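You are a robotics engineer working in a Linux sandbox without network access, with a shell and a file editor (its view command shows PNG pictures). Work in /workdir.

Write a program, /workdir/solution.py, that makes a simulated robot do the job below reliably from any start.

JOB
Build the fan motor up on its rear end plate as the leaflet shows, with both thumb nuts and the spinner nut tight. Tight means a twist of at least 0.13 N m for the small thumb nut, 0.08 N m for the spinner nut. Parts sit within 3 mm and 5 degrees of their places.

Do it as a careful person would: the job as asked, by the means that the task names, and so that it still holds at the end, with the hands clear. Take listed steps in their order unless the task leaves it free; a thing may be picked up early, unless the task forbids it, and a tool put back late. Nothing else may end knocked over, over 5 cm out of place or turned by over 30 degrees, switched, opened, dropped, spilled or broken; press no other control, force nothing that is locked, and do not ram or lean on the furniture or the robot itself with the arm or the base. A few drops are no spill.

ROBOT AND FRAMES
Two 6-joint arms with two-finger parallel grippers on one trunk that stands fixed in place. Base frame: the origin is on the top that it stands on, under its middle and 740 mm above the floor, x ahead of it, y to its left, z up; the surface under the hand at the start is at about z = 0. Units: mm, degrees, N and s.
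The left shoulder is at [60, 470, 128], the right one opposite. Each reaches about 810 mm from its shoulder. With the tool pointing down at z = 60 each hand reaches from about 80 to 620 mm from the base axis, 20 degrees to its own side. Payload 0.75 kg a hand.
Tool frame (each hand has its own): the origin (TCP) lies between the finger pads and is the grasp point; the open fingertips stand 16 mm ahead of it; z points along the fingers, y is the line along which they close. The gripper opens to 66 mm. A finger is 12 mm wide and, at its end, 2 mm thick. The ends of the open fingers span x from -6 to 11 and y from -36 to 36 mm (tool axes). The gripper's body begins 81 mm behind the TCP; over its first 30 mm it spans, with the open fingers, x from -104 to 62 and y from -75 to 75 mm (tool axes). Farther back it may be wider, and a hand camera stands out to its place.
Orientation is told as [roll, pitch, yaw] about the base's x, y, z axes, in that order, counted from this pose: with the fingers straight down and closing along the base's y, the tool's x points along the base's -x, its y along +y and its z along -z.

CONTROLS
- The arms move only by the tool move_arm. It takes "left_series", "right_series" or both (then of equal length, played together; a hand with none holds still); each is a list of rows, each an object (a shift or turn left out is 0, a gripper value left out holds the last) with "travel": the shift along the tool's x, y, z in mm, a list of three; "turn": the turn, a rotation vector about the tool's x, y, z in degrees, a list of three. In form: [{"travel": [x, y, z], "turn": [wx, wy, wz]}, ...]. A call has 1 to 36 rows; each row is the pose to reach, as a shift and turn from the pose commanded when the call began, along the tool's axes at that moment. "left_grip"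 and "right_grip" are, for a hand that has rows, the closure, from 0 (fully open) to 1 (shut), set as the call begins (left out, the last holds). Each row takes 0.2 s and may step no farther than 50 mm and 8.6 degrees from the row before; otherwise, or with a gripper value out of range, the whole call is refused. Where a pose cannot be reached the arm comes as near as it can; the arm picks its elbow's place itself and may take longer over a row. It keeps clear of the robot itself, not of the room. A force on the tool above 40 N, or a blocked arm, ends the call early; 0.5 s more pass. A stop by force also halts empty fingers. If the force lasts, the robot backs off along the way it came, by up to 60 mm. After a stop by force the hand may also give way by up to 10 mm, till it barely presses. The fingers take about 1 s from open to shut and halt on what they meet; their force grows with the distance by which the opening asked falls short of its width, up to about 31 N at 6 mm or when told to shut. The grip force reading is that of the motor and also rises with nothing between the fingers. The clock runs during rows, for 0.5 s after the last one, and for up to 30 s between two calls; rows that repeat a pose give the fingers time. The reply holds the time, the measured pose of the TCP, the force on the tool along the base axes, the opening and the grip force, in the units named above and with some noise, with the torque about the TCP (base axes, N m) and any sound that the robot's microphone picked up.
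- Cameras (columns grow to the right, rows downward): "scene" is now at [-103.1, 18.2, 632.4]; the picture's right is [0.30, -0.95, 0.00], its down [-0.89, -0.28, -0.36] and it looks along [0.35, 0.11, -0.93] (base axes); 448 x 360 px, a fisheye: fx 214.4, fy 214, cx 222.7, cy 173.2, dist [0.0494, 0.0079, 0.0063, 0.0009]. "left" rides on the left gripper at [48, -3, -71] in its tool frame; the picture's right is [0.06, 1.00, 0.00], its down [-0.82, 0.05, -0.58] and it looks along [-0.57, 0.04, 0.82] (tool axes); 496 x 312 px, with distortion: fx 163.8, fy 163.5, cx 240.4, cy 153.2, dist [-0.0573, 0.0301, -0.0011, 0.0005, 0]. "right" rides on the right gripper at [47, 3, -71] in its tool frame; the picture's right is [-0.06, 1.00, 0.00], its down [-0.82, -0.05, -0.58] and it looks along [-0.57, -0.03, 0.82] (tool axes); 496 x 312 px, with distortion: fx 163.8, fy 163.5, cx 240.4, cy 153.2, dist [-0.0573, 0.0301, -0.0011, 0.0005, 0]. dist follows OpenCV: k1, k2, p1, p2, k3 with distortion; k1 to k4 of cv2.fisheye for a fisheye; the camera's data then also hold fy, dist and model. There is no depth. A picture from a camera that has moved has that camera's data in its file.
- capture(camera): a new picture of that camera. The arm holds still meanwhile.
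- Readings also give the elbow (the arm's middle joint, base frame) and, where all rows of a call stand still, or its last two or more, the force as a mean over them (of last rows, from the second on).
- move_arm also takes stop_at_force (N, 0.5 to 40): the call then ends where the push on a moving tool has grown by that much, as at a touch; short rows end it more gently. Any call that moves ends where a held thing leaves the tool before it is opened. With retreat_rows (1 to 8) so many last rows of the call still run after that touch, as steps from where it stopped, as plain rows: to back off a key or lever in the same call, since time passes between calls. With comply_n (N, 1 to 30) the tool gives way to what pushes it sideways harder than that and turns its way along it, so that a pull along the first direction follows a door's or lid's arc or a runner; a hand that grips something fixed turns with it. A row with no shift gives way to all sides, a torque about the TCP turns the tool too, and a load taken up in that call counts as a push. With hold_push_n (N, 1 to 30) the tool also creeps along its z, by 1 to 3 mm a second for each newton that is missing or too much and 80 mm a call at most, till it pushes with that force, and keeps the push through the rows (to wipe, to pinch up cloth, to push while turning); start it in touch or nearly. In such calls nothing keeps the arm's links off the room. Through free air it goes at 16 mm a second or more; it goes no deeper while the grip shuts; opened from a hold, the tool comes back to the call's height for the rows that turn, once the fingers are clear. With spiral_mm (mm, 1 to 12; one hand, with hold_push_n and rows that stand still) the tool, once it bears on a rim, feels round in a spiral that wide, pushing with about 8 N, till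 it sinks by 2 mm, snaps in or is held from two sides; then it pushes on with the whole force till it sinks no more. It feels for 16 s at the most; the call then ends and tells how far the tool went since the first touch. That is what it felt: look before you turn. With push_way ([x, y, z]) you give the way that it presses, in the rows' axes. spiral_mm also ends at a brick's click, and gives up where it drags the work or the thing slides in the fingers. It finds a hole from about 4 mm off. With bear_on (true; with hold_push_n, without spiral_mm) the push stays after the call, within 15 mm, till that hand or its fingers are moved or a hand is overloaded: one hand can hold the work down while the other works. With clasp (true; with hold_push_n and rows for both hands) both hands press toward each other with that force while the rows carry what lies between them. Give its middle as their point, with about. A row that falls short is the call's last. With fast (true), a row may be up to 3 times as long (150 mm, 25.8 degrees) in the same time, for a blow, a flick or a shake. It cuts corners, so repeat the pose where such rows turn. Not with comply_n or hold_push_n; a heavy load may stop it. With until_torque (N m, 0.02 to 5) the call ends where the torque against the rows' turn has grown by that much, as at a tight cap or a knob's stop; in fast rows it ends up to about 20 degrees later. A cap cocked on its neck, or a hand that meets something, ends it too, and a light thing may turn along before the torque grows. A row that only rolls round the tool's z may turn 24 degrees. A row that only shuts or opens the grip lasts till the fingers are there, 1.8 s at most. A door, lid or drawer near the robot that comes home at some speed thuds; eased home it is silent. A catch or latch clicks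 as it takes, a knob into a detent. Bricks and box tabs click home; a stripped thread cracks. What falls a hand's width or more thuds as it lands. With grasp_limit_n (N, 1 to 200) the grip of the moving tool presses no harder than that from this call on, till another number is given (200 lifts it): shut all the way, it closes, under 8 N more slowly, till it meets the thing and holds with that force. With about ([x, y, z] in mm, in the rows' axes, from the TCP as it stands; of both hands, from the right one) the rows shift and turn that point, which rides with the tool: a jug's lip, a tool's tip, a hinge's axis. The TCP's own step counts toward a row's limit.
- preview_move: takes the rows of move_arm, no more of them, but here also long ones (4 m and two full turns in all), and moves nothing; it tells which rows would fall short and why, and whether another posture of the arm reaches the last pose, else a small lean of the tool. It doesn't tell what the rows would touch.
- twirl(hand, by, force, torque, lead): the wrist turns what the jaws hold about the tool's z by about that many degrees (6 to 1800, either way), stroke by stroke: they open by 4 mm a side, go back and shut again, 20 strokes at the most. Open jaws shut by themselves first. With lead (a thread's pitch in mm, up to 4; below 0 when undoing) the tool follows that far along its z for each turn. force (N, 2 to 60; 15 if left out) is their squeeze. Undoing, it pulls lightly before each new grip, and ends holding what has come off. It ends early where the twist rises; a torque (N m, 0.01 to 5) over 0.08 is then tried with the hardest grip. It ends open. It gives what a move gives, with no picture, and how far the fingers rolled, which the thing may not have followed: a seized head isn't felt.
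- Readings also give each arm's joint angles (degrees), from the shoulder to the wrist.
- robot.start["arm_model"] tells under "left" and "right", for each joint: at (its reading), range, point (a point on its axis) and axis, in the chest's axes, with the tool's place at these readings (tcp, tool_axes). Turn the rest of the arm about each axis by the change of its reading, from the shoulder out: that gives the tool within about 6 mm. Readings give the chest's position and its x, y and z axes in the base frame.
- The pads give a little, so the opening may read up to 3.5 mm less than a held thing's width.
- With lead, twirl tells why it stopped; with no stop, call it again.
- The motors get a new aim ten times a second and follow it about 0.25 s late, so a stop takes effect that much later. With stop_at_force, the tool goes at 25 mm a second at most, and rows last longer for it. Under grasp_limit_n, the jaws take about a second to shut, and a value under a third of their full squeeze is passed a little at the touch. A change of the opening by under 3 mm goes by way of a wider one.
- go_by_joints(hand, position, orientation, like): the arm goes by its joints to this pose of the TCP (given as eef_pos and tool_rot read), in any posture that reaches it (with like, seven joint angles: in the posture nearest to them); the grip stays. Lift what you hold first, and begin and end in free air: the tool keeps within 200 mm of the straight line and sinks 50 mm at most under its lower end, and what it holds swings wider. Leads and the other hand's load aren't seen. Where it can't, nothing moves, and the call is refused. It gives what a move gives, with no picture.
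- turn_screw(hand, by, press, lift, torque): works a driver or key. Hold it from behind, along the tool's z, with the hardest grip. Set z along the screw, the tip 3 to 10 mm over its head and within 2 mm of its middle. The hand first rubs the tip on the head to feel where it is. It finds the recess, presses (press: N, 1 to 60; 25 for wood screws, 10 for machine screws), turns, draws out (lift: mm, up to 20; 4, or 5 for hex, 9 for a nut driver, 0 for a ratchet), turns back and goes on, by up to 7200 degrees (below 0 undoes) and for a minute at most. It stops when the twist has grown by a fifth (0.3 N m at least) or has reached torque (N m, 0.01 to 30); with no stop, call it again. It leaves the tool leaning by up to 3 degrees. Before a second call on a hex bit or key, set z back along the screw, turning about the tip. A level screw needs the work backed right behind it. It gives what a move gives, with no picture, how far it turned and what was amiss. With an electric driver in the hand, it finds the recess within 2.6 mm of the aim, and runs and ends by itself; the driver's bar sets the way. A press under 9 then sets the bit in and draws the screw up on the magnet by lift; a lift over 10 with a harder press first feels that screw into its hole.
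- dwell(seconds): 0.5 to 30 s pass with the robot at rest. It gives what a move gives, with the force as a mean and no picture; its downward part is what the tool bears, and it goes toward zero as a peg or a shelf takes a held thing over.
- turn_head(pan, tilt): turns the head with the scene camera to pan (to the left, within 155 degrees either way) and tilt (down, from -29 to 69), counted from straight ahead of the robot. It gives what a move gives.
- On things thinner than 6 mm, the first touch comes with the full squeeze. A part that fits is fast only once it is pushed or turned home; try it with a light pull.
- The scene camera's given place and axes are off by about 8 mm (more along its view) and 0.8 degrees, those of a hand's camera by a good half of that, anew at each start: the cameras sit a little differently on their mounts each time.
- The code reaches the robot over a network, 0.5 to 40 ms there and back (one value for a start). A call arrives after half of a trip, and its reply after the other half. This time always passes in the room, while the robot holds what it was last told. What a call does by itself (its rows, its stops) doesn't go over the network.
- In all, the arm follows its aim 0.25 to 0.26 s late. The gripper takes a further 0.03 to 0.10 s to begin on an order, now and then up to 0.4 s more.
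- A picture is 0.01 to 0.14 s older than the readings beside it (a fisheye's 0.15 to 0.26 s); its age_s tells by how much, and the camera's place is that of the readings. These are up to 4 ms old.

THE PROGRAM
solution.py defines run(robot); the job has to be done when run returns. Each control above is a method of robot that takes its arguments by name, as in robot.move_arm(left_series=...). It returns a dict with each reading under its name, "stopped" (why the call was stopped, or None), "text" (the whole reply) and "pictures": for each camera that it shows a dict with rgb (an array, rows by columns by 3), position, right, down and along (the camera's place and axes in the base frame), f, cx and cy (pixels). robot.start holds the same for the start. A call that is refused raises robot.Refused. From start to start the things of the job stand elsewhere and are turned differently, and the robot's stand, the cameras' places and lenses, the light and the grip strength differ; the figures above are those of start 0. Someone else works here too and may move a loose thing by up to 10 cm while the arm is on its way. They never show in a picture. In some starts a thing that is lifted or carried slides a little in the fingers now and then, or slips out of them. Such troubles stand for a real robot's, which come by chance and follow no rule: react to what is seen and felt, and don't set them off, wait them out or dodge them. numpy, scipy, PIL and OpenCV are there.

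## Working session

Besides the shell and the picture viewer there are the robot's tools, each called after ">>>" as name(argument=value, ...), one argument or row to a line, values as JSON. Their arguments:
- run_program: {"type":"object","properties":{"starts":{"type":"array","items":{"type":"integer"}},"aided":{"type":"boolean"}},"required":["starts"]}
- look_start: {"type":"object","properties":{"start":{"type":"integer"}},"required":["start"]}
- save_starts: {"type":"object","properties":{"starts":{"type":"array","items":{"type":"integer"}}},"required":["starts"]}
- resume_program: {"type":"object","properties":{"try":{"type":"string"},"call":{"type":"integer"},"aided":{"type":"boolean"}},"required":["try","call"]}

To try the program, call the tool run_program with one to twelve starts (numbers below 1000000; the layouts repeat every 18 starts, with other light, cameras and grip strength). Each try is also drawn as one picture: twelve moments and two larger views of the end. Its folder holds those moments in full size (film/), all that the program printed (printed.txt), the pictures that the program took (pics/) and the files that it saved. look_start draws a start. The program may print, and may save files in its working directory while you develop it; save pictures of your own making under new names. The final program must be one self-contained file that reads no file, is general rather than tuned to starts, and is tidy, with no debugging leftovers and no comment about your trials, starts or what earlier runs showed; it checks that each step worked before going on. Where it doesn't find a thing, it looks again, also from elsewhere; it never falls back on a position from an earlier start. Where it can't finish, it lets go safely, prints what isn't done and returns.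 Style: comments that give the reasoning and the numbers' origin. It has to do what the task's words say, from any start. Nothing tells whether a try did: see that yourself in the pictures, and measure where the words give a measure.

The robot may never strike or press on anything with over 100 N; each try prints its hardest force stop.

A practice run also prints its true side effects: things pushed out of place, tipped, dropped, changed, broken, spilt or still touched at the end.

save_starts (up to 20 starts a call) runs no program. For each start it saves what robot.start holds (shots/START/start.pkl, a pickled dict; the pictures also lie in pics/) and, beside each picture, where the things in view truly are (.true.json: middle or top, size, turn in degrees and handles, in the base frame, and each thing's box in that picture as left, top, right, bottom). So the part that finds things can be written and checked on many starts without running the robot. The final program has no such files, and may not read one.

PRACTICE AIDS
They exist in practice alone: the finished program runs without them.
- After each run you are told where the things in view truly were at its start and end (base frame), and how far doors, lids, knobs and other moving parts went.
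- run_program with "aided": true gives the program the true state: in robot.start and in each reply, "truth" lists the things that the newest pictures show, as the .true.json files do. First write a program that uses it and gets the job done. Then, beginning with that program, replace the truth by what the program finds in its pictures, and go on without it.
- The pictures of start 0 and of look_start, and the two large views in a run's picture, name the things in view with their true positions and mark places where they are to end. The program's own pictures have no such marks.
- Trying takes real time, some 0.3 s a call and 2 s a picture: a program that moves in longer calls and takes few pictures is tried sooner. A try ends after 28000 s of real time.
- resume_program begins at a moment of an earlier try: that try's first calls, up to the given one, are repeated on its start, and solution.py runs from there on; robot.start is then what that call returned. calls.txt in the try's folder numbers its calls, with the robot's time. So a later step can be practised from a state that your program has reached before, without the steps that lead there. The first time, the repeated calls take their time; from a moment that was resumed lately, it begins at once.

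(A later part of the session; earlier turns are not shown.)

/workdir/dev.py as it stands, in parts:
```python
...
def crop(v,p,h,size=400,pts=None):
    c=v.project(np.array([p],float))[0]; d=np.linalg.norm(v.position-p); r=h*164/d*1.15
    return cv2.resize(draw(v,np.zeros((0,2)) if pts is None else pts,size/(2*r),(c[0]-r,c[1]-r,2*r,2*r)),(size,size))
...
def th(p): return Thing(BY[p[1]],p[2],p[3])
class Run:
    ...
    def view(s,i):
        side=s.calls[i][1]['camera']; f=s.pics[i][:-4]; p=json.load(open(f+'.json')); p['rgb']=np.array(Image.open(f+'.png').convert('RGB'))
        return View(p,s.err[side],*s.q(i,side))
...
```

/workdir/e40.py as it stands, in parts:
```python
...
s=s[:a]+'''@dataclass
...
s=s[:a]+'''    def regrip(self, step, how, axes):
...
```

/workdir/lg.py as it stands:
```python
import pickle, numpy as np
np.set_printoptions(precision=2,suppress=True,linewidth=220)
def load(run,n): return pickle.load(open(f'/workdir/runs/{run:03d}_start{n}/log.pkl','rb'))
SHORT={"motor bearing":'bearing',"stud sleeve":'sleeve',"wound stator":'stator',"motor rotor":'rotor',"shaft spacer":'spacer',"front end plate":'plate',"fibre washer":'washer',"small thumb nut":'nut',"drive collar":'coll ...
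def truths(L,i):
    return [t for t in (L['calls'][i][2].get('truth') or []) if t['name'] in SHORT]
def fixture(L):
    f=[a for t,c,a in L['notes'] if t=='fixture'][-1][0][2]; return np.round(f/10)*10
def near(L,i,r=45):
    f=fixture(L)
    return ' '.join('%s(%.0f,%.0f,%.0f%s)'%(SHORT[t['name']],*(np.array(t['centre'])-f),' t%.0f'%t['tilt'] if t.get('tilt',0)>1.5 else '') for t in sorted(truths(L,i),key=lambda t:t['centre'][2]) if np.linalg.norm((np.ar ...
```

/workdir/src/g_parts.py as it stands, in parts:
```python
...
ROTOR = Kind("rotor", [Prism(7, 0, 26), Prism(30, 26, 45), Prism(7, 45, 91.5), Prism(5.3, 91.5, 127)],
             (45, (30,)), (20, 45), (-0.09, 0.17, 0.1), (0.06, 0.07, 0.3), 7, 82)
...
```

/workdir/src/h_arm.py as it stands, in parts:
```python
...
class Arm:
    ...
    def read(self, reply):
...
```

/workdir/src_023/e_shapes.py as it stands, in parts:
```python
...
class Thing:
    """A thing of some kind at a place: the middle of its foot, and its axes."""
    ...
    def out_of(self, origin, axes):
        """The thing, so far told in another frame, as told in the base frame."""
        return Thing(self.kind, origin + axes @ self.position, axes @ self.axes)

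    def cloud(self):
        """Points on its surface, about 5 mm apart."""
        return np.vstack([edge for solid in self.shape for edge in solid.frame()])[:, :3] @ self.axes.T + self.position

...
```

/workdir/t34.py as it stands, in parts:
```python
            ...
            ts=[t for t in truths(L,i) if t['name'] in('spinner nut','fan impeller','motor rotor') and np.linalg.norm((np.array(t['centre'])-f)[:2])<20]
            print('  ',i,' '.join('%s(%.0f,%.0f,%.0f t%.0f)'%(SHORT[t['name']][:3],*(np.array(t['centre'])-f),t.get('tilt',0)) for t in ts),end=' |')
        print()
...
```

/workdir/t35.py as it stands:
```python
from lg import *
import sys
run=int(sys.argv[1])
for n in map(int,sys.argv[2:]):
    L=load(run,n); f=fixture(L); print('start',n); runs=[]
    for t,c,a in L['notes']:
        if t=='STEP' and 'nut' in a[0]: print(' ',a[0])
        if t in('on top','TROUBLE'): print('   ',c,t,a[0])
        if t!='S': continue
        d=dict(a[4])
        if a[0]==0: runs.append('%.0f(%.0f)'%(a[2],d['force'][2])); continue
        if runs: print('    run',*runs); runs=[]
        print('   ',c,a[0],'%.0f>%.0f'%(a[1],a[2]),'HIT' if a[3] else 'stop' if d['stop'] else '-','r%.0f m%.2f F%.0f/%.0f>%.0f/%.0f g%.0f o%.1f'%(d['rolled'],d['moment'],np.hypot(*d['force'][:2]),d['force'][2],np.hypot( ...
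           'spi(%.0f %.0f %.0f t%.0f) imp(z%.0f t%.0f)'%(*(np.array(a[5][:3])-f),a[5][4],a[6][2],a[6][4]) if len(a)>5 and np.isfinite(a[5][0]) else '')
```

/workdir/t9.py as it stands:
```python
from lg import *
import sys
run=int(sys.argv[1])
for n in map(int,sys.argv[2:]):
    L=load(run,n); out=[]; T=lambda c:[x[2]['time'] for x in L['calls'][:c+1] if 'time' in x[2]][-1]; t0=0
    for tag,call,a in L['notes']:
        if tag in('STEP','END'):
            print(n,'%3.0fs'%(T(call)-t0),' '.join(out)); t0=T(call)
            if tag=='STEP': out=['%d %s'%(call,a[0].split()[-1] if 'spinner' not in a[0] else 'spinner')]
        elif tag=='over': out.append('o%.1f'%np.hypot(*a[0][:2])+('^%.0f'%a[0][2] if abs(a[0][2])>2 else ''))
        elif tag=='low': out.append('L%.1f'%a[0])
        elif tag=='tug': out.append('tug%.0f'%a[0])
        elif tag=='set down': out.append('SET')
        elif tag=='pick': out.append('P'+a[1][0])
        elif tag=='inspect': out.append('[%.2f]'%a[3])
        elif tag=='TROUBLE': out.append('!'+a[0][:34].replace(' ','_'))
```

```bash
cd /workdir && python t35.py 29 2 6 17 3 5 11 12
```

```text
start 2
    170 TROUBLE a sleeve was not where it had been
  thumb nut
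    834 0.06 16>8 HIT r16 m-0.10 F2/4>6/-3 g24 o15.7 
    843 0.2 8>-16 - r26 m0.15 F31/1>24/5 g24 o14.3 
    850 0.2 -16>-16 HIT r2 m-0.18 F31/0>6/-0 g24 o14.2 
    859 0.2 -16>-20 - r26 m0.06 F30/0>26/-1 g24 o15.4 
  thumb nut
    1017 0.06 16>4 HIT r14 m-0.11 F3/5>1/-1 g24 o15.4 
    1026 0.2 4>-10 - r26 m0.16 F25/2>20/7 g24 o15.1 
    1037 0.2 -10>-12 - r26 m0.04 F25/2>18/1 g24 o15.6 
    1044 0.2 -12>-22 - r25 m0.31 F25/0>29/2 g24 o14.2 
    1112 TROUBLE the left hand fell short of its pose
  spinner nut
    run 1890(8) 1616(11) 1352(9) 1120(9) 958(9) 714(10) 472(10) 194(10)
    1263 0.05 194>158 - r40 m0.08 F26/9>27/8 g24 o23.2 spi(0 1 123 t0) imp(z130 t1)
    1275 0.05 158>120 - r40 m0.07 F28/9>26/8 g24 o22.9 spi(0 1 123 t0) imp(z130 t1)
    run 24(9) 22(9)
    1301 0.05 22>16 HIT r7 m-0.08 F29/9>3/2 g24 o22.8 spi(0 1 123 t0) imp(z130 t1)
    1314 0.16 16>10 - r40 m0.18 F25/9>28/7 g24 o23.3 spi(0 0 123 t0) imp(z130 t1)
    1324 0.16 10>8 - r39 m0.18 F26/10>28/5 g24 o23.3 spi(0 0 123 t0) imp(z130 t1)
    1334 0.16 8>8 - r40 m0.19 F27/10>28/5 g24 o22.9 spi(0 1 123 t0) imp(z130 t1)
start 6
  thumb nut
    850 0.06 10>6 HIT r3 m-0.12 F4/2>3/2 g25 o16.2 
    861 0.2 6>-16 - r26 m0.17 F32/-2>18/7 g25 o15.1 
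    871 0.2 -16>-24 - r26 m0.20 F31/-4>22/1 g25 o14.6 
    881 0.2 -24>-26 - r26 m0.26 F30/-1>22/5 g25 o14.4 
  thumb nut
    1049 0.06 16>8 HIT r8 m-0.17 F1/3>1/1 g25 o15.7 
    1057 0.2 8>-10 - r26 m0.19 F23/-0>22/3 g25 o15.3 
    1066 0.2 -10>-26 - r26 m0.30 F23/3>26/4 g25 o14.5 
    1076 0.2 -26>-28 - r26 m0.31 F24/0>26/3 g25 o14.7 
  spinner nut
    run 1872(10) 1592(8) 1376(9) 1136(9) 914(9) 634(9) 426(9) 142(10)
    1346 0.05 142>104 - r40 m0.08 F26/10>20/2 g25 o22.9 spi(0 0 123 t0) imp(z130 t0)
    1359 0.05 104>64 - r40 m0.13 F28/9>23/3 g25 o23.1 spi(0 0 123 t0) imp(z130 t0)
    run 22(10) 20(9)
    1393 0.05 20>22 HIT r7 m-0.11 F27/9>3/1 g25 o24.9 spi(0 0 123 t0) imp(z130 t0)
    1404 0.16 22>12 - r40 m0.10 F26/10>22/4 g25 o23.0 spi(0 0 123 t0) imp(z130 t0)
    1415 0.16 12>10 - r39 m0.15 F29/9>29/8 g25 o23.0 spi(0 0 123 t0) imp(z130 t0)
    1426 0.16 10>8 - r39 m0.14 F27/9>20/3 g25 o22.9 spi(0 0 123 t0) imp(z130 t0)
start 17
    296 TROUBLE a stator was not where it had been
  thumb nut
    832 0.06 10>4 HIT r9 m-0.12 F5/6>1/-0 g22 o16.0 
    842 0.2 4>-16 - r26 m0.26 F25/2>20/5 g22 o14.9 
    851 0.2 -16>-22 - r26 m0.27 F28/1>25/6 g22 o13.9 
    859 0.2 -22>-26 - r26 m0.28 F27/2>20/8 g22 o15.1 
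  thumb nut
    990 0.06 6>6 HIT r6 m-0.15 F3/6>1/3 g22 o16.3 
    999 0.2 6>-10 - r26 m0.14 F21/3>17/3 g22 o15.2 
    1008 0.2 -10>-20 - r26 m0.12 F25/2>23/1 g22 o15.6 
    1018 0.2 -20>-20 - r26 m0.04 F21/3>13/3 g22 o16.1 
  spinner nut
    run 1838(10) 1566(10) 1336(9) 1056(10) 770(10) 500(10) 232(10) 24(9)
    1222 0.05 24>16 HIT r13 m-0.09 F28/8>2/1 g22 o22.8 spi(10 -10 123 t0) imp(z130 t0)
    1232 0.16 16>-0 HIT r38 m-0.08 F29/7>3/-0 g22 o23.3 spi(10 -10 123 t0) imp(z130 t1)
    1244 0.16 -0>-0 HIT r23 m-0.07 F27/8>3/-1 g22 o23.1 spi(10 -10 123 t0) imp(z130 t1)
    1255 0.16 -0>-0 - r39 m0.22 F26/8>26/6 g22 o23.2 spi(10 -9 123 t0) imp(z130 t1)
start 3
  thumb nut
    723 0.06 14>8 HIT r5 m-0.06 F2/6>3/-3 g34 o15.8 
    732 0.2 8>-10 HIT r21 m-0.22 F22/3>2/-3 g33 o14.4 
    743 0.2 -10>-22 HIT r13 m-0.24 F21/3>2/-2 g33 o14.5 
    752 0.2 -22>-20 HIT r2 m-0.29 F24/3>2/-2 g33 o14.0 
  thumb nut
    887 0.06 10>4 HIT r6 m-0.08 F0/4>2/1 g34 o16.1 
    897 0.2 4>-16 HIT r22 m-0.20 F22/6>0/-1 g33 o15.1 
    906 0.2 -16>-18 - r26 m0.21 F22/6>18/4 g33 o15.5 
    913 0.2 -18>-20 - r25 m0.19 F21/6>19/3 g33 o15.4 
  spinner nut
    run 1820(11) 1538(10) 1250(9) 964(12) 692(11) 404(10) 116(10) 20(12)
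    1079 0.05 20>12 HIT r10 m-0.09 F26/9>2/0 g33 o23.2 spi(0 0 123 t0) imp(z130 t1)
    1090 0.16 12>-0 - r40 m0.11 F24/10>25/9 g33 o22.9 spi(0 0 123 t0) imp(z130 t0)
    1100 0.16 -0>-0 - r40 m0.06 F27/8>26/5 g33 o23.0 spi(0 0 123 t0) imp(z130 t1)
    1109 0.16 -0>-0 - r40 m0.12 F26/9>26/3 g33 o23.4 spi(0 0 123 t0) imp(z130 t1)
start 5
    566 TROUBLE the thumb nut did not show from near
  thumb nut
    842 on top [-0.59 -0.68  3.2 ]
    850 0.06 2>-0 HIT r1 m-0.15 F3/4>1/0 g33 o15.9 
    858 0.2 -0>-18 HIT r19 m-0.27 F27/3>1/0 g33 o13.8 
    867 0.2 -18>-20 HIT r4 m-0.21 F27/1>1/-1 g33 o14.0 
    875 0.2 -20>-20 HIT r2 m-0.27 F28/1>2/-0 g33 o14.8 
  thumb nut
    1080 0.06 8>-16 - r26 m0.12 F3/7>2/0 g33 o15.6 
    1085 0.06 -16>-32 HIT r16 m-0.12 F1/1>3/0 g33 o15.8 
    1095 0.2 -32>-58 - r26 m0.23 F23/2>19/6 g33 o15.0 
    1106 0.2 -58>-58 HIT r4 m-0.19 F23/3>2/2 g33 o14.3 
    1114 0.2 -58>-62 HIT r3 m-0.29 F23/4>2/2 g33 o14.9 
    1132 TROUBLE the fingers did not close on the blue collar as they should
    1256 TROUBLE the blue collar would not go into its place
  spinner nut
    run 1870(10) 1586(9) 1306(11) 1020(10) 752(10) 466(9) 184(9) 20(10)
    1494 0.05 20>12 HIT r21 m-0.03 F29/8>3/-0 g33 o22.8 spi(0 1 123 t0) imp(z130 t0)
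    1504 0.16 12>4 - r40 m0.14 F29/8>27/3 g32 o22.8 spi(0 1 123 t0) imp(z130 t0)
    1517 0.16 4>4 - r40 m0.14 F27/8>25/6 g33 o22.8 spi(0 0 123 t0) imp(z130 t0)
    1528 0.16 4>4 - r39 m0.13 F28/8>29/3 g33 o22.4 spi(0 1 123 t0) imp(z130 t0)
start 11
  thumb nut
    806 0.06 12>8 HIT r3 m-0.14 F3/3>2/-3 g33 o15.6 
    815 0.2 8>-16 - r26 m0.23 F27/-0>31/2 g33 o14.4 
    826 0.2 -16>-22 - r25 m0.31 F23/3>27/4 g33 o13.5 
    836 0.2 -22>-22 HIT r5 m-0.18 F26/1>4/-4 g33 o14.5 
  thumb nut
    1011 0.06 8>-2 HIT r8 m-0.13 F1/6>2/2 g33 o15.8 
    1020 0.2 -2>-26 - r26 m0.13 F25/3>26/4 g33 o14.5 
    1029 0.2 -26>-34 HIT r22 m-0.12 F24/2>1/1 g33 o14.2 
    1036 0.2 -34>-34 HIT r2 m-0.32 F23/3>1/1 g33 o13.7 
  spinner nut
    1266 TROUBLE the spinner nut would not go into its place
    run 1862(9) 1576(10) 1290(9) 1010(9) 730(9) 452(10) 174(9) 22(10)
    1403 0.05 22>14 HIT r12 m-0.06 F25/8>4/1 g33 o22.8 spi(-10 0 123 t0) imp(z130 t0)
    1415 0.16 14>4 - r39 m0.13 F26/9>24/5 g33 o23.1 spi(-10 0 123 t0) imp(z130 t0)
    1425 0.16 4>4 - r40 m0.12 F28/9>28/5 g33 o23.2 spi(-10 1 123 t0) imp(z130 t1)
    1435 0.16 4>2 - r40 m0.10 F28/8>26/4 g32 o22.8 spi(-10 0 123 t0) imp(z130 t0)
start 12
    208 TROUBLE a sleeve was not where it had been
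  thumb nut
    837 0.06 0>-0 HIT r1 m-0.15 F1/3>1/0 g33 o15.6 
    845 0.2 -0>-22 - r25 m0.21 F23/2>26/2 g33 o14.2 
    855 0.2 -22>-22 HIT r4 m-0.26 F24/2>1/-0 g33 o14.6 
    864 0.2 -22>-24 HIT r4 m-0.15 F24/2>0/0 g33 o14.7 
  thumb nut
    1000 0.06 12>6 HIT r5 m-0.08 F1/2>2/2 g33 o15.9 
    1009 0.2 6>-18 - r26 m0.20 F22/4>20/6 g33 o14.5 
    1016 0.2 -18>-28 HIT r18 m-0.13 F22/3>1/1 g33 o15.0 
    1023 0.2 -28>-28 HIT r9 m-0.07 F22/4>2/1 g33 o14.2 
  spinner nut
    run 1818(11) 1532(9) 1246(10) 960(10) 674(9) 388(9) 110(10) 22(10)
    1243 0.05 22>14 HIT r9 m-0.09 F27/9>4/2 g33 o22.5 spi(-10 0 123 t0) imp(z130 t0)
    1253 0.16 14>4 HIT r16 m-0.05 F28/8>4/0 g34 o23.2 spi(-10 0 123 t0) imp(z130 t0)
    1263 0.16 4>4 HIT r19 m0.01 F27/8>4/1 g33 o22.8 spi(-10 0 123 t0) imp(z130 t0)
    1274 0.16 4>2 - r39 m0.14 F29/8>29/6 g33 o22.9 spi(-10 0 123 t0) imp(z130 t0)
```

```bash
cd /workdir && cat > t36.py <<'E'
from lg import *
import sys
run=int(sys.argv[1])
W=lambda a:(a+180)%360-180
for n in map(int,sys.argv[2:]):
    L=load(run,n); f=fixture(L); print('start',n); 
    def Y(i):
        d={SHORT[t['name']]:t for t in truths(L,i) if np.linalg.norm((np.array(t['centre'])-f)[:2])<20}
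        return np.array([d[k]['yaw'] if k in d else np.nan for k in('spinner','rotor','impeller','collar','spacer','bearing')]),d
    c0=[c for t,c,a in L['notes'] if t=='STEP'][-1]
    for i in range(c0,len(L['calls'])):
        name,args,r,_=L['calls'][i]
        if 'until_torque' in args:
            (a,d),(b,e)=Y(i-1),Y(i)
            print('  ',i,args['until_torque'],'turned spi,rot,imp,col,spa,bea',W(a-b),'spinner off',np.array(e['spinner']['centre'])-f,'t',e['rotor'].get('tilt'),e['impeller'].get('tilt'),'M',L['calls'][i-1][2]['left_moment'][2],r['left_moment'][2])
E
python t36.py 29 2 6 17 3 12; cat src/i_room.py; ls start0/pics
```

```text
start 2
   1260 0.05 turned spi,rot,imp,col,spa,bea [39.  2.  2.  2. nan  0.] spinner off [ -3.   5. 123.] t 3 4 M -0.01 0.08
   1272 0.05 turned spi,rot,imp,col,spa,bea [40.  4.  3.  3. nan  0.] spinner off [ -3.   5. 123.] t 3 4 M -0.02 0.07
   1298 0.05 turned spi,rot,imp,col,spa,bea [ 7.  2.  8.  5. nan  0.] spinner off [ -3.   4. 123.] t 3 4 M 0.02 -0.08
   1311 0.16 turned spi,rot,imp,col,spa,bea [35. 29. 30. 30. nan  3.] spinner off [ -3.   5. 123.] t 3 4 M 0.04 0.18
   1321 0.16 turned spi,rot,imp,col,spa,bea [26. 25. 24. 25. nan  0.] spinner off [ -3.   5. 123.] t 3 4 M 0.04 0.18
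   1331 0.16 turned spi,rot,imp,col,spa,bea [29. 29. 29. 28. nan  1.] spinner off [ -3.   5. 123.] t 3 4 M 0.01 0.19
start 6
   1343 0.05 turned spi,rot,imp,col,spa,bea [40.  3. 40. nan nan nan] spinner off [ -3.   4. 123.] t 3 4 M 0.07 0.08
   1356 0.05 turned spi,rot,imp,col,spa,bea [40.  1.  1. nan nan nan] spinner off [ -3.   5. 123.] t 3 4 M 0.01 0.13
   1390 0.05 turned spi,rot,imp,col,spa,bea [ 1.  2. 11. nan nan nan] spinner off [ -3.   4. 123.] t 3 3 M -0.02 -0.11
   1401 0.16 turned spi,rot,imp,col,spa,bea [37. 27. 27. nan nan nan] spinner off [ -3.   5. 123.] t 3 3 M 0.01 0.1
   1412 0.16 turned spi,rot,imp,col,spa,bea [33. 31. 32. nan nan nan] spinner off [ -3.   4. 123.] t 3 3 M 0.04 0.15
   1423 0.16 turned spi,rot,imp,col,spa,bea [38. 37. 37. nan nan nan] spinner off [ -3.   5. 123.] t 3 3 M 0.0 0.14
start 17
   1219 0.05 turned spi,rot,imp,col,spa,bea [12.  3.  3. nan nan nan] spinner off [  7.  -6. 123.] t 3 3 M 0.03 -0.09
   1229 0.16 turned spi,rot,imp,col,spa,bea [25.  7.  8. nan nan nan] spinner off [  7.  -6. 123.] t 3 3 M 0.03 -0.08
   1241 0.16 turned spi,rot,imp,col,spa,bea [ 3.  3.  3. nan nan nan] spinner off [  7.  -6. 123.] t 3 3 M -0.03 -0.07
   1252 0.16 turned spi,rot,imp,col,spa,bea [28. 28. 28. nan nan nan] spinner off [  6.  -6. 123.] t 3 3 M 0.04 0.22
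start 3
   1076 0.05 turned spi,rot,imp,col,spa,bea [11.  1.  2. nan  1. nan] spinner off [ -3.   4. 123.] t 3 3 M 0.01 -0.09
   1087 0.16 turned spi,rot,imp,col,spa,bea [39. 25. 25. nan 10. nan] spinner off [ -4.   4. 123.] t 3 3 M -0.01 0.11
   1097 0.16 turned spi,rot,imp,col,spa,bea [36. 35. 35. nan 17. nan] spinner off [ -4.   4. 123.] t 3 4 M -0.01 0.06
   1106 0.16 turned spi,rot,imp,col,spa,bea [33. 34. 34. nan 15. nan] spinner off [ -4.   4. 123.] t 3 4 M 0.03 0.12
start 12
   1240 0.05 turned spi,rot,imp,col,spa,bea [ 8.  1.  1. nan nan nan] spinner off [-12.   4. 123.] t 3 3 M -0.01 -0.09
   1250 0.16 turned spi,rot,imp,col,spa,bea [13.  3.  3. nan nan nan] spinner off [-12.   4. 123.] t 3 3 M 0.02 -0.05
   1260 0.16 turned spi,rot,imp,col,spa,bea [ 6.  5.  5. nan nan nan] spinner off [-13.   4. 123.] t 3 3 M -0.05 0.01
   1271 0.16 turned spi,rot,imp,col,spa,bea [39. 36. 36. nan nan nan] spinner off [-13.   5. 123.] t 3 4 M 0.0 0.14


# ---------------------------------------------------------------- clearances

def box(x, y, z):
    return np.array([(a, b, c) for a in x for b in y for c in z], float)


# The hand's outline, counted from the middle between the fingertips. A finger (y from its pad) is
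# measured from pictures; the body is as the robot's data give it.
FINGER = hull(np.array([(x, y, z) for xs, ys, z in [((-6, 6), (0, 2), 0.5), ((-18, 13), (3, 18), -35),
                                                    ((-28, 26), (5, 28), -58), ((-28, 26), (5, 28), -96)]
                        for x in xs for y in ys], float))
BODY_CORNERS = np.array([box((-30, 26), (-76, 76), (-150, -88)), box((-108, 0), (-30, 30), (-160, -94)),
                         box((20, 66), (-15, 15), (-105, -88)), box((41, 66), (-15, 15), (-105, -70)),
                         box((-40, 40), (-40, 40), (-260, -120))])
BODY = [hull(corners) for corners in BODY_CORNERS]


def clearance(tip, axes, opening, cloud):
    """How near the hand comes to a cloud of points (below 0: it would hit one)."""
    local = (cloud - tip) @ axes
    local = local[(abs(local[:, :2]) < 150).all(1) & (local[:, 2] < 40)]
    if not len(local):
        return 40.0
    mirrored = np.c_[local[:, 0], abs(local[:, 1]) - opening / 2, local[:, 2]]
    return min(40.0, *[(points @ normals.T - offsets).max(1).min()
                       for points, (normals, offsets) in [(mirrored, FINGER)] + [(local, body) for body in BODY]])


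def post(x, y, radius, top):
    return np.vstack([circle((x, y), radius, z, 10.0)[:, :3] for z in np.arange(top, 0, -15.0)])


# The robot's own mast and the feet of its arms.
OWN_PARTS = np.vstack([post(0, 0, 60, 12), post(0, 0, 45, 45), post(0, 0, 30, 450)]
                      + [post(60, y, 110, 20) for y in (-470, 470)]
                      + [post(60, y, 60, 170) for y in (-470, 470)])
000_left.json
000_left.png
000_right.json
000_right.png
000_scene.json
000_scene.png
```

```bash
cd /workdir
python t9.py 29 8 5 11 2 | cut -c1-260
```

```text
8 142s 
8  35s 90 bearing Pl o0.2 L1.0 [0.79]
8  49s 116 sleeve Pl o0.2 L-0.2 [0.60]
8  52s 162 sleeve Pl o0.5 L-0.9 [0.57]
8  48s 208 stator Pl o0.7 L-0.4 [0.50]
8 1091s 249 rotor Pl o0.9 L18.6 o0.7 L18.2 o0.4 L18.1 o0.3 L17.7 o0.3 L17.5 o0.5 L17.7 o0.1 L17.5 o0.0 L17.7 o0.4 L17.7 o0.4 L17.9 o0.5 L17.4 o0.4 L17.7 !the_rotor_would_not_go_into_its_pl SET Pl !a_rotor_was_not_where_it_had_been !no_rotor_is_to_be_seen !no_r
5 145s 
5  40s 91 bearing Pl o0.6 L3.6 o0.3 L1.9 [0.71]
5  47s 122 sleeve Pl o0.5 L-0.3 [0.59]
5  82s 167 sleeve Pl SET Pl o0.5 L-4.5 [0.45]
5  56s 237 stator Pl o1.4 L-0.6 [0.59]
5  46s 285 rotor Pl o0.3 L-0.1 [0.58]
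5  56s 322 spacer Pl o0.5 L-3.3 [0.65]
5  57s 375 bearing Pl o0.7 L-0.3 [0.79]
5  89s 425 sleeve Pl o0.6 L27.6 o0.3 L27.8 o1.6 L27.8 o0.7 L27.9 o0.4 L27.7 o0.4 L-3.8 [0.55]
5  51s 499 sleeve Pl o1.9 L31.4 o0.7 L-0.1 [0.69]
5 130s 542 plate Pl !the_thumb_nut_did_not_show_from_ne Pl SET Pl o0.3 L24.9 o0.6 L0.9 [0.66]
5  38s 638 washer Pl o2.0 L0.8 [0.69]
5  39s 671 washer Pl o0.2 L2.0 [0.51]
5 297s 703 nut Pl o0.4 L0.0 tug0 [0.66]
5 376s 879 nut Pl o0.7 L-4.9 tug6 o0.6 L-3.4 tug6 o0.2 L-4.1 tug5 o0.6 L-4.7 tug5 o0.3 L-4.4 tug6 o0.6 L-2.7 tug6 o0.7 L-4.9 tug0 [0.62]
5 245s 1118 collar Pl !the_fingers_did_not_close_on_the_b Pl o0.4 L38.3 o0.1 L38.4 o0.5 L38.2 o0.5 L38.3 o0.3 L38.1 o0.3 L38.0 o0.3 L38.2 o0.7 L38.0 o0.6 L38.2 o0.8 L38.2 o0.6 L38.2 o1.1 L38.1 !the_blue_collar_would_not_go_into_ SET Pl o0.2 L0.3 [0.74]
5  97s 1302 impeller Pr SET Pl o0.5 L-0.6 [0.52]
5 287s 1370 spinner Pr SET Pl o0.6 L-0.1 tug1 [0.59]
11 144s 
11  63s 90 bearing Pl o0.5 L3.3 o0.1 L2.9 o0.2 L3.0 o0.2 L3.9 o0.7 L0.1 [0.77]
11  59s 141 sleeve Pl o0.6 L0.8 [0.69]
11  48s 192 sleeve Pl o0.5 L1.4 [0.57]
11  94s 237 stator Pl SET Pl o0.5 L51.6 o0.4 L-0.6 [0.59]
11  76s 307 rotor Pr SET Pl o0.2 L0.9 [0.64]
11  54s 360 spacer Pl o0.3 L1.5 [0.71]
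11  55s 409 bearing Pl o1.2 L-0.3 [0.80]
11  58s 461 sleeve Pl o0.3^-2 L0.8 [0.51]
11  62s 507 sleeve Pl SET Pl o0.4 L0.7 [0.71]
11  55s 559 plate Pl o0.3 L26.5 o0.7 L0.1 [0.71]
11  40s 602 washer Pl o0.5 L8.7 o0.5 L1.2 [0.78]
11  43s 641 washer Pl o0.7 L7.9 o0.4 L0.7 [0.57]
11 285s 677 nut Pl o0.5 L1.3 tug-0 [0.65]
11 331s 840 nut Pr SET Pl o0.6 L2.5 o0.5 L4.8 o0.5 L4.8 o0.7 L4.2 o0.3 L1.1 tug-0 [0.62]
11  66s 1040 collar Pl SET Pl o0.4 L0.3 [0.77]
11  98s 1093 impeller Pr SET Pl o1.1 L2.0 [0.59]
11 444s 1156 spinner Pr SET Pl o0.4 L2.5 o0.5 L3.0 o0.5 L3.3 o0.4 L3.8 o0.5 L5.0 o0.8 L5.0 o0.1 L4.9 o0.5 L4.0 o0.4 L5.0 o0.4 L5.1 o0.2 L5.1 o0.6 L5.1 !the_spinner_nut_would_not_go_into_ SET Pl o0.4 L2.3 o0.7 L3.6 o0.5 L4.7 o0.4 L5.1 o0.4 L0.9 tug1 [0.57]
2 143s 
2  37s 90 bearing Pl o0.2 L2.3 o0.5 L3.8 o0.5 L2.4 [0.70]
2 132s 122 sleeve Pl SET Pl !a_sleeve_was_not_where_it_had_been Pl o0.6 L-0.2 [0.59]
2  52s 227 sleeve Pl o0.6 L-1.3 [0.56]
2 112s 278 stator Pl SET Pl o0.4 L-0.8 [0.50]
2  47s 359 rotor Pl o1.3 L-1.0 [0.62]
2  45s 397 spacer Pl o0.7 L0.4 [0.75]
2  44s 440 bearing Pl o0.5 L0.0 [0.72]
2  40s 480 sleeve Pl o0.6 L0.4 [0.58]
2  47s 516 sleeve Pl o0.4 L29.3 o0.4 L-1.7 [0.56]
2  90s 557 plate Pl SET Pl o0.2 L25.2 o0.4 L0.2 [0.65]
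2  46s 633 washer Pl o0.3 L9.0 o0.9 L2.0 [0.68]
2  35s 673 washer Pl o0.5 L1.8 [0.53]
2 274s 702 nut Pr SET Pl o1.4 L0.7 tug0 [0.68]
2 328s 863 nut Pr SET Pl o0.6 L-1.7 tug1 [0.62]
2  89s 1048 collar Pr SET Pl o0.5 L-0.9 [0.77]
2  79s 1109 impeller Pl !the_left_hand_fell_short_of_its_po Pl SET Pl o0.6 L1.3 [0.69]
2 297s 1170 spinner Pl o0.3 L0.6 tug1 [0.56]
```

```bash
cd /workdir && cat > t37.py <<'E'
from lg import *
import sys
run,n,a,b=map(int,sys.argv[1:5]); names=sys.argv[5].split(',')
L=load(run,n); f=fixture(L)
lines={}
for l in open(f'runs/{run:03d}_start{n}/log.txt'):
    if l[0].isdigit():
        c=int(l.split()[0])
        if a<=c<=b:
            ts=' '.join('%s(%.0f,%.0f,%.0f t%.0f)'%(SHORT[t['name']][:4],*(np.array(t['centre'])-f),t.get('tilt',0)) for t in truths(L,c) if SHORT[t['name']] in names and (len(sys.argv)>6 or np.linalg.norm((np.array(t['centre'])-f)[:2])<45))
            print(l.rstrip()[:150].replace('  ',' '),'|',ts)
E
python t37.py 29 8 249 380 rotor,bearing all | cut -c1-230 | head -60
```

```text
249 325s inspect stator [ 0.87 0.22 -1.65] 0.51 0.50 0.52 1.24 | bear(0,0,4 t0) bear(-80,211,-9 t0) roto(-12,76,34 t0)
249 325s STEP rotor | bear(0,0,4 t0) bear(-80,211,-9 t0) roto(-12,76,34 t0)
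249 325s pick rotor(297.0 159.4 0.0) left yaw -90 lean 0 room 36.2 merit 9.8 open 23 | bear(0,0,4 t0) bear(-80,211,-9 t0) roto(-12,76,34 t0)
253 333s seen rotor(297.6 157.4 -0.1) [ 0.62 -2.04 -0.06] 0.59 0.37 0.27 | roto(-12,76,34 t0)
261 346s shut [-1.05 -0.42 -1.15] 6.80 33.20 | roto(-13,76,34 t1)
263 348s held rotor(0.3 0.0 80.8) [-0.34 -0.23 9.57] 0.56 6.80 | roto(-12,78,55 t1)
265 352s held rotor(-0.0 -0.2 90.4 t1.5) [ 0.06 -0.16 0.04] 0.65 6.80 | bear(0,0,4 t0) roto(-4,1,101 t1)
270 362s over [-0.65 0.55 -0.39] [0. 0.] | bear(0,0,4 t0) roto(-4,3,94 t3)
275 365s low 18.58 [ 0.73 -2.14] | roto(-4,2,83 t2)
278 370s over [-0.29 0.62 1. ] [0.  0.25] | roto(-5,4,87 t1)
282 373s low 18.16 [ 0.21 -1.52] | roto(-5,3,82 t1)
285 378s over [0.2 0.34 1.02] [0. 0.5] | roto(-4,5,86 t1)
288 380s low 18.08 [ 1.65 -2.43] | roto(-4,3,82 t3)
290 384s over [-0.18 -0.19 0.63] [0. 0.5] | roto(-5,4,86 t3)
293 385s low 17.68 [ 1.04 -2.27] | roto(-5,3,82 t5)
295 388s held rotor(0.1 -0.4 90.4 t1.8) [-0.17 0.76 -0.01] 0.40 6.80 | roto(-6,5,102 t5)
296 390s over [ 0.3  0.02 -0.17] [0. 0.5] | roto(-5,4,95 t5)
307 397s low 17.48 [ 1.83 -3.97] | roto(-4,1,82 t6)
311 405s over [ 0.15 0.43 -0.84] [0. 0.5] | roto(-5,4,84 t4)
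314 406s low 17.71 [ 0.79 -1.38] | roto(-5,3,82 t5)
315 408s over [ 0.15 -0.02 -0.97] [-0.25 0.5 ] | roto(-5,4,84 t5)
318 410s low 17.52 [ 0.45 -1.38] | roto(-5,3,82 t5)
319 412s over [0.  0.03 0.53] [-0.25 0.75] | roto(-6,5,86 t4)
322 413s low 17.72 [-0.24 -1.38] | roto(-6,3,82 t5)
324 416s held rotor(-0.1 0.4 90.4 t1.3) [-1.08 0.17 -0.02] 0.34 6.80 | roto(-4,5,106 t4)
325 418s over [-0.37 -0.15 -0.92] [-0.25 0.75] | roto(-6,5,94 t4)
331 421s low 17.66 [-0.5 -1.9] | roto(-7,3,82 t4)
332 423s over [ 0.35 0.07 -0.17] [-0.25 0.75] | roto(-6,5,85 t4)
335 425s low 17.87 [0.13 0.01] | roto(-6,4,82 t4)
336 427s over [-0.44 -0.1  0.51] [-0.25 1. ] | roto(-6,5,86 t3)
339 428s low 17.36 [ 0.12 -2.93] | roto(-6,3,82 t5)
340 430s over [0.28 0.22 1.02] [-0.25 1. ] | roto(-6,5,86 t3)
343 432s low 17.67 [ 0.3 -0.53] | roto(-6,4,82 t4)
344 432s TROUBLE the rotor would not go into its place | roto(-6,4,82 t4)
344 432s set down rotor(160.0 -10.0 0.0) | roto(-6,4,82 t4)
346 436s held rotor(-1.2 0.5 90.4 t1.2) [ 1.12 -0.8  6.73] 0.49 6.80 | roto(-154,-86,58 t4)
352 442s down rotor(159.7 -8.7 -14.0) | roto(-150,-87,34 t6)
354 445s pick rotor(159.7 -8.7 0.0) left yaw -75 lean 0 room 40.0 merit 10.2 open 23 | roto(-153,-172,-18 t98)
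356 448s watch [rotor(159.7 -8.7 0.0)] | roto(-153,-172,-18 t98)
375 476s found [159.69 -8.66  0. ] impeller(351.6 -151.1 0.0):0.91 plate(151.4 275.7 1.7 y11):0.77 collar(167.8 -168.3 0.0):0.84 washer(405.7 238.8 | bear(-80,211,-9 t0) roto(-153,-172,-18 t98)
376 476s TROUBLE a rotor was not where it had been | bear(-80,211,-9 t0) roto(-153,-172,-18 t98)
```

```bash
cd /workdir && cat dev.py | head -60; ls runs/029_start8/pics | sed -n 55,75p
```

```text
import glob,pickle,json,sys,time
for _f in sorted(glob.glob('/workdir/src/*.py')): exec(compile(open(_f).read(),_f,'exec'))
from tools import truth,start,plot,sheet
np.set_printoptions(precision=2,suppress=True,linewidth=200)
def oldviews(files,errors):
    V=[]
    for f in files:
        for l in pickle.load(open(f,'rb')):
            s=l.get('side','left')
            if l['pic'] and s!='scene':
                r=l['r']; o=r[s+'_tool_rot']; v=View(l['pic'],errors[s],inverse(s,np.array(r[s+'_eef_pos']),tool_axes(o[2],o[1],o[0])),r[s+'_grip_width']); v.tag=l['tag']; V.append(v)
    return V
def level(v,centre,z,half,res=0.25):
    g=np.arange(-half,half,res); P=np.stack(np.broadcast_arrays(centre[0]-g[:,None],centre[1]-g[None,:],z),-1)
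    return sample(v.rgb,v.project(P),cv2.INTER_CUBIC)
def draw(v,pts,k=5,box=None,gamma=.75):
    uv=v.project(pts) if pts.shape[-1]==3 else pts
    if box is None:
        c=(uv.min(0)+uv.max(0))/2; h=max((uv.max(0)-uv.min(0)).max()/2+8,15); box=(c[0]-h,c[1]-h,2*h,2*h); k=k/(2*h) if k>20 else k
    M=np.array([[k,0,-box[0]*k],[0,k,-box[1]*k]],float)
    im=cv2.warpAffine((255*(v.rgb/255.)**gamma).astype(np.uint8),M,(int(round(box[2]*k)),int(round(box[3]*k))),flags=cv2.INTER_CUBIC)
    for p in (uv-box[:2])*k: cv2.circle(im,tuple(int(x) for x in np.round(p*8)),7,(0,255,0),-1,cv2.LINE_AA,3)
    return im
def newlog(path,errors=None):
    if errors is None:
        E=pickle.load(open('/workdir/exp/err1.pkl','rb')); errors={s:Errors(s,E[s]) for s in E}
    out=[]
    for e in pickle.load(open(path,'rb')):
        if len(e)==5: v=View(e[1],errors[e[2]],e[3],e[4]); v.tag=e[0]; v.fit=None; out.append(v)
        elif e[0]=='fit': out[-1].fit=e[1]
    return out
def crop(v,p,h,size=400,pts=None):
    c=v.project(np.array([p],float))[0]; d=np.linalg.norm(v.position-p); r=h*164/d*1.15
    return cv2.resize(draw(v,np.zeros((0,2)) if pts is None else pts,size/(2*r),(c[0]-r,c[1]-r,2*r,2*r)),(size,size))
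STARTS=[0,1,2,4,6,9,10,12,13,14,16,17]
COUNT={k:{BEARING:2,SLEEVE:4,WASHER:2,NUT:2}.get(k,1) for k in KINDS}
def survey(n):
    E,pts=pickle.load(open(f'/workdir/exp/cal{n}.pkl','rb')); err={s:Errors(s,E[s]) for s in E}
    return newlog(f'/workdir/runs/017_start{n}/log.pkl',err),err,pts
KIND={"motor bearing":BEARING,"stud sleeve":SLEEVE,"wound stator":STATOR,"motor rotor":ROTOR,"shaft spacer":SPACER,"front end plate":PLATE,"fibre washer":WASHER,"small thumb nut":NUT,"drive collar":COLLAR,"fan impeller":IMPELLER,"spinner nut":SPINNER}
EXTRA={0:[('spinner',197,-98)],4:[('sleeve',341,278)],6:[('nut',159,-141)],9:[('washer',458,283),('washer',421,282)],10:[('sleeve',288,350),('washer',381,343),('washer',347,333)],12:[('bearing',96,210),('bearing',74,162),('sleeve',512,305),('spacer',169,288)],13:[('sleeve',168,-87),('spacer',89,233),('nut',137,34)],17:[('washer',371,300),('nut',109,41)],1:[('spinner',113,-5)]}
def parts(n): return [(KIND[t['name']],*t['centre'][:2]) for t in truth(n) if t['name'] in KIND]+[(globals()[k.upper()],x,y) for k,x,y in EXTRA.get(n,[])]
from lg import load,truths,near,SHORT
from PIL import Image
BY={k.name:k for k in KINDS}
def th(p): return Thing(BY[p[1]],p[2],p[3])
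class Run:
    def __init__(s,run,n):
        s.L=load(run,n); s.dir=f'/workdir/runs/{run:03d}_start{n}'; s.notes=s.L['notes']; s.calls=s.L['calls']; s.n=n
        s.pics=dict(zip([i for i,c in enumerate(s.calls) if c[0]=='capture'],sorted([f for f in glob.glob(s.dir+'/pics/*.png') if '/000_' not in f],key=lambda f:int(f.split('/')[-1].split('_')[0]))))
        s.err={k:Errors(k,v) for k,v in [a for t,c,a in s.notes if t=='errors'][0][0]}
        s.fix=th([a for t,c,a in s.notes if t=='fixture'][-1][0]); s.true=np.array([min((260,310),key=lambda x:abs(x-s.fix.position[0])),round((s.fix.position[1]-30)/50)*50+30,30.])
    def q(s,i,side='left'):
        r=s.calls[i][2]
        while side+'_eef_pos' not in r: i-=1; r=s.calls[i][2]
        o=r[side+'_tool_rot']; return inverse(side,np.array(r[side+'_eef_pos']),tool_axes(o[2],o[1],o[0])),r[side+'_grip_width']
    def tip(s,i,side='left'):
        p,a=s.err[side].tool(s.q(i,side)[0]); return p+a@TIP,a
    def view(s,i):
        side=s.calls[i][1]['camera']; f=s.pics[i][:-4]; p=json.load(open(f+'.json')); p['rgb']=np.array(Image.open(f+'.png').convert('RGB'))
063_right.json
063_right.png
065_right.json
065_right.png
068_right.json
068_right.png
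070_right.json
070_right.png
072_right.json
072_right.png
075_right.json
075_right.png
077_right.json
077_right.png
080_right.json
080_right.png
082_right.json
082_right.png
084_right.json
084_right.png
087_right.json
```

```bash
cd /workdir && cat > t38.py <<'E'
exec(open('dev.py').read())
R=Run(29,8)
print(R.fix.position,R.true)
for t,c,a in R.notes:
    if 253<=c<=266 and t in('slide','held','seen','shut'): print(t,c,[np.round(x,2) if not isinstance(x,tuple) else (np.round(x[2],1),np.round(x[3][:,2],3)) for x in a])
for c in (253,261,263,265,270,275):
    tip,ax=R.tip(c); tr=[t for t in truths(R.L,c) if t['name']=='motor rotor'][0]
    print(c,tip,ax[:,2],tr['centre'],{k:v for k,v in tr.items() if k in('tilt','yaw','top')},(np.array(tr['centre'])-tip)@ax)
ims=[]
for c in (253,263,265):
    v=R.view(c); held=[a for t,cc,a in R.notes if cc==c and t in('held','seen')][0]
    tip,ax=R.tip(c)
    h=th(held[0])
    if c>253:
        h=Thing(ROTOR,h.position+held[1],h.axes).out_of(tip,ax)
    ims.append(np.vstack([crop(v,tip-[0,0,30],55,480),crop(v,tip-[0,0,30],55,480,h.cloud())]))
Image.fromarray(np.hstack(ims)).save('/tmp/a.png')
E
python t38.py; cat src/f_edges.py
```

```text
[309.22  82.55  30.26] [310.  80.  30.]
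seen 253 [(array([297.6, 157.4,  -0.1]), array([-0.,  0.,  1.])), array([ 0.62, -2.04, -0.06]), np.float64(0.59), np.float64(0.37), np.float64(0.27)]
shut 261 [array([-1.05, -0.42, -1.15]), np.float64(6.8), np.float64(33.2)]
slide 263 [np.int64(0), np.float64(0.56), array([ 0.6 , -0.21, -0.01])]
slide 263 [np.float64(5.0), np.float64(0.64), array([-0.16, -0.22,  5.07])]
slide 263 [np.float64(7.5), np.float64(0.57), array([-0.23, -0.29,  7.08])]
slide 263 [np.float64(10.0), np.float64(0.67), array([-0.34, -0.23,  9.57])]
slide 263 [np.float64(12.5), np.float64(0.54), array([-0.9 , -0.26, 11.61])]
slide 263 [np.float64(15.0), np.float64(0.51), array([-1.33, -0.18, 13.78])]
slide 263 [np.float64(17.5), np.float64(0.45), array([ 0.44, -0.23, 17.81])]
slide 263 [np.float64(20.0), np.float64(0.48), array([ 0.13, -0.04, 20.25])]
slide 263 [np.float64(22.5), np.float64(0.48), array([-0.21, -0.17, 22.76])]
slide 263 [np.float64(25.0), np.float64(0.47), array([-0.31, -0.17, 25.07])]
slide 263 [np.float64(27.5), np.float64(0.42), array([-0.59, -0.12, 27.31])]
slide 263 [np.float64(30.0), np.float64(0.38), array([-0.86, -0.12, 29.6 ])]
slide 263 [np.float64(32.5), np.float64(0.39), array([-1.06, -0.11, 31.98])]
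slide 263 [np.float64(35.0), np.float64(0.39), array([-1.25,  0.02, 34.58])]
slide 263 [np.float64(37.5), np.float64(0.37), array([-1.44, -0.02, 36.99])]
slide 263 [np.float64(40.0), np.float64(0.2), array([-0.56, -0.14, 39.9 ])]
slide 263 [np.float64(42.5), np.float64(0.18), array([ 0.13,  0.04, 42.65])]
held 263 [(array([ 0.3,  0. , 80.8]), array([ 0., -0., -1.])), array([-0.34, -0.23,  9.57]), np.float64(0.56), np.float64(6.8)]
slide 265 [np.int64(0), np.float64(0.65), array([ 0.06, -0.16,  0.04])]
slide 265 [np.float64(5.0), np.float64(0.58), array([-0.78,  0.07,  3.98])]
slide 265 [np.float64(7.5), np.float64(0.56), array([-1.01,  0.23,  5.87])]
slide 265 [np.float64(10.0), np.float64(0.28), array([-0.19, -0.82,  9.77])]
slide 265 [np.float64(12.5), np.float64(0.27), array([ 0.11, -1.04, 11.97])]
slide 265 [np.float64(15.0), np.float64(0.37), array([ 0.92, -0.12, 14.82])]
slide 265 [np.float64(17.5), np.float64(0.37), array([ 0.2 ,  0.  , 17.52])]
slide 265 [np.float64(20.0), np.float64(0.31), array([-0.12,  0.02, 19.92])]
slide 265 [np.float64(22.5), np.float64(0.34), array([-0.52, -0.03, 22.38])]
slide 265 [np.float64(25.0), np.float64(0.27), array([-0.75, -0.08, 24.91])]
slide 265 [np.float64(27.5), np.float64(0.28), array([-0.99, -0.16, 27.41])]
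slide 265 [np.float64(30.0), np.float64(0.26), array([-1.19, -0.31, 29.89])]
slide 265 [np.float64(32.5), np.float64(0.33), array([ 0.25, -0.07, 32.83])]
slide 265 [np.float64(35.0), np.float64(0.37), array([ 0.02, -0.58, 35.14])]
slide 265 [np.float64(37.5), np.float64(0.34), array([-0.42, -0.59, 37.63])]
slide 265 [np.float64(40.0), np.float64(0.32), array([ 0.1 ,  0.21, 40.16])]
slide 265 [np.float64(42.5), np.float64(0.32), array([-0.11, -0.03, 42.61])]
held 265 [(array([-0. , -0.2, 90.4]), array([-0.03,  0.  , -1.  ])), array([ 0.06, -0.16,  0.04]), np.float64(0.65), np.float64(6.8)]
253 [296.47 159.68 149.95] [ 0.01  0.   -1.  ] [298.0, 156.0, 64.0] {'yaw': 52.0, 'tilt': 0} [-3.81  1.1  85.95]
261 [296.55 156.98  80.79] [-0.  0. -1.] [297.0, 156.0, 64.0] {'yaw': 51.0, 'tilt': 1} [-1.    0.51 16.78]
263 [297.54 158.4  101.99] [-0.    0.01 -1.  ] [298.0, 158.0, 85.0] {'yaw': 51.0, 'tilt': 1} [-0.54  0.48 16.98]
265 [308.68  82.43 148.91] [-0.    0.01 -1.  ] [306.0, 81.0, 131.0] {'yaw': 96.0, 'tilt': 1} [ 0.74 -2.95 17.91]
270 [306.96  85.32 142.27] [ 0.03 -0.02 -1.  ] [306.0, 83.0, 124.0] {'yaw': 96.0, 'tilt': 3} [-0.38 -2.43 18.28]
275 [307.75  83.41 130.51] [ 0.03 -0.03 -1.  ] [306.0, 82.0, 113.0] {'yaw': 96.0, 'tilt': 2} [ 0.98 -2.26 17.48]


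# -------------------------------------------------------------- edge fitting

def edge_pixels(view, points, tangents):
    """Where edge points show in a view, and the picture direction across each edge."""
    pixels = view.project(points)
    along = view.project(points + 0.1 * tangents) - pixels
    along /= np.linalg.norm(along, axis=1, keepdims=True) + 1e-9
    return pixels, along[:, ::-1] * [-1, 1]


def edge_strength(view, pixels, normals):
    """Contrast across the given directions, less that along them, in grey levels per pixel."""
    xx, xy, yy = np.moveaxis(sample(view.tensor(), pixels), -1, 0)
    nx, ny = normals[..., 0], normals[..., 1]
    return np.sqrt(np.maximum((xx - yy) * (nx * nx - ny * ny) + 4 * xy * nx * ny, 0))


def nearest_edges(view, pixels, normals, reach):
    """For each point the signed distance to the best edge within reach, and that edge's strength."""
    steps = np.arange(-np.ceil(reach) - 1, np.ceil(reach) + 1.1)
    # The tensor is read at whole pixels along one axis, since interpolation would flatten the peaks.
    major = np.argmax(abs(normals), axis=1)
    index = np.arange(len(pixels))
    slope = normals[index, major]
    offsets = ((np.round(pixels[index, major]) - pixels[index, major])[:, None] + steps) / slope[:, None]
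    profile = edge_strength(view, pixels[:, None] + offsets[..., None] * normals[:, None], normals[:, None])
    before, middle, after = profile[:, :-2], profile[:, 1:-1], profile[:, 2:]
    peak = (middle >= before) & (middle > after)
    shift = 0.5 * (before - after) / np.minimum(before - 2 * middle + after, -1e-6)
    distance = offsets[:, 1:-1] + np.clip(shift, -0.5, 0.5) / slope[:, None]
    merit = np.where(peak & (abs(distance) <= reach), np.sqrt(middle) * np.exp(-(distance / reach)**2), 0)
    best = merit.argmax(1)
    return distance[index, best], np.where(merit[index, best] > 0, middle[index, best], 0)


def fit(thing, views, spread, others=(), frame=None, reaches=(2.5, 1.8, 1.3, 1.0, 1.0)):
    """Moves a thing till its edges lie on those of the pictures.

    spread tells how far it may shift (mm) and turn (degrees) along the axes of the frame.
    Returns the moved thing and the share of its edge points that found an edge."""
    frame = np.eye(3) if frame is None else frame
    spread, change, moved, share = np.maximum(spread, 1e-3), np.zeros(6), thing, 0.0
    for reach in reaches:
        rows, distances, strengths = [np.zeros((0, 6))], [[]], [[]]
        for view in views:
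            points, tangents = moved.edges(view, others)
            if len(points):
                pixels, normals = edge_pixels(view, points, tangents)
                distance, strength = nearest_edges(view, pixels, normals, reach)
                slope = ((view.project(points + 0.01 * frame.T[:, None]) - pixels) * normals).sum(2).T / 0.01
                rows.append(np.c_[slope, np.radians(np.cross((points - moved.position) @ frame, slope))])
                distances.append(distance)
                strengths.append(strength)
        rows, distance, strength = np.vstack(rows), np.concatenate(distances), np.concatenate(strengths)
        step = np.zeros(6)
        for _ in range(4):
            # Half a pixel of error for each point, as neighbours share theirs; faint edges count less.
            weight = strength**2 / (strength**2 + 36) / (1 + ((distance - rows @ step) / (0.4 * reach))**2) / 0.25
            step = np.linalg.solve(rows.T @ (rows * weight[:, None]) + np.diag(spread**-2),
                                   rows.T @ (weight * distance) - change / spread**2)
        change += step
        moved = Thing(thing.kind, thing.position + frame @ change[:3], turn(frame @ change[3:]) @ thing.axes)
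        share = ((strength > 2.5) & (abs(distance - rows @ step) < 0.7)).sum() / max(len(distance), 12)
    return moved, share


def search(thing, views, radius, turns=((0, 0, 0),), others=(), heights=(0,)):
    """Tries the thing at level shifts up to the radius, at the given turns about its own axes and heights.

    Returns the best and its score (0 to 1)."""
    pixel = min(np.linalg.norm(view.position - thing.position) / view.matrix[0, 0] for view in views)
    steps = np.arange(-np.ceil(radius / pixel), np.ceil(radius / pixel) + 1) * pixel
    shifts = np.array([(x, y, z) for x in steps for y in steps for z in heights if np.hypot(x, y) <= radius])
    best = (thing, 0.0)
    for vector in turns:
        turned = Thing(thing.kind, thing.position, thing.axes @ turn(vector))
        total, count = np.zeros(len(shifts)), 0
        for view in views:
            points, tangents = (each[::max(1, len(each) // 120)] for each in turned.edges(view, others))
            if len(points):
                normals = edge_pixels(view, points, tangents)[1]
                strength = edge_strength(view, view.project(points + shifts[:, None]), normals)
                total += (strength / (strength + 6)).sum(1)
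                count += len(points)
        score = total.max() / max(count, 12)
        if score > best[1]:
            best = (Thing(thing.kind, thing.position + shifts[total.argmax()], turned.axes), score)
    return best
```

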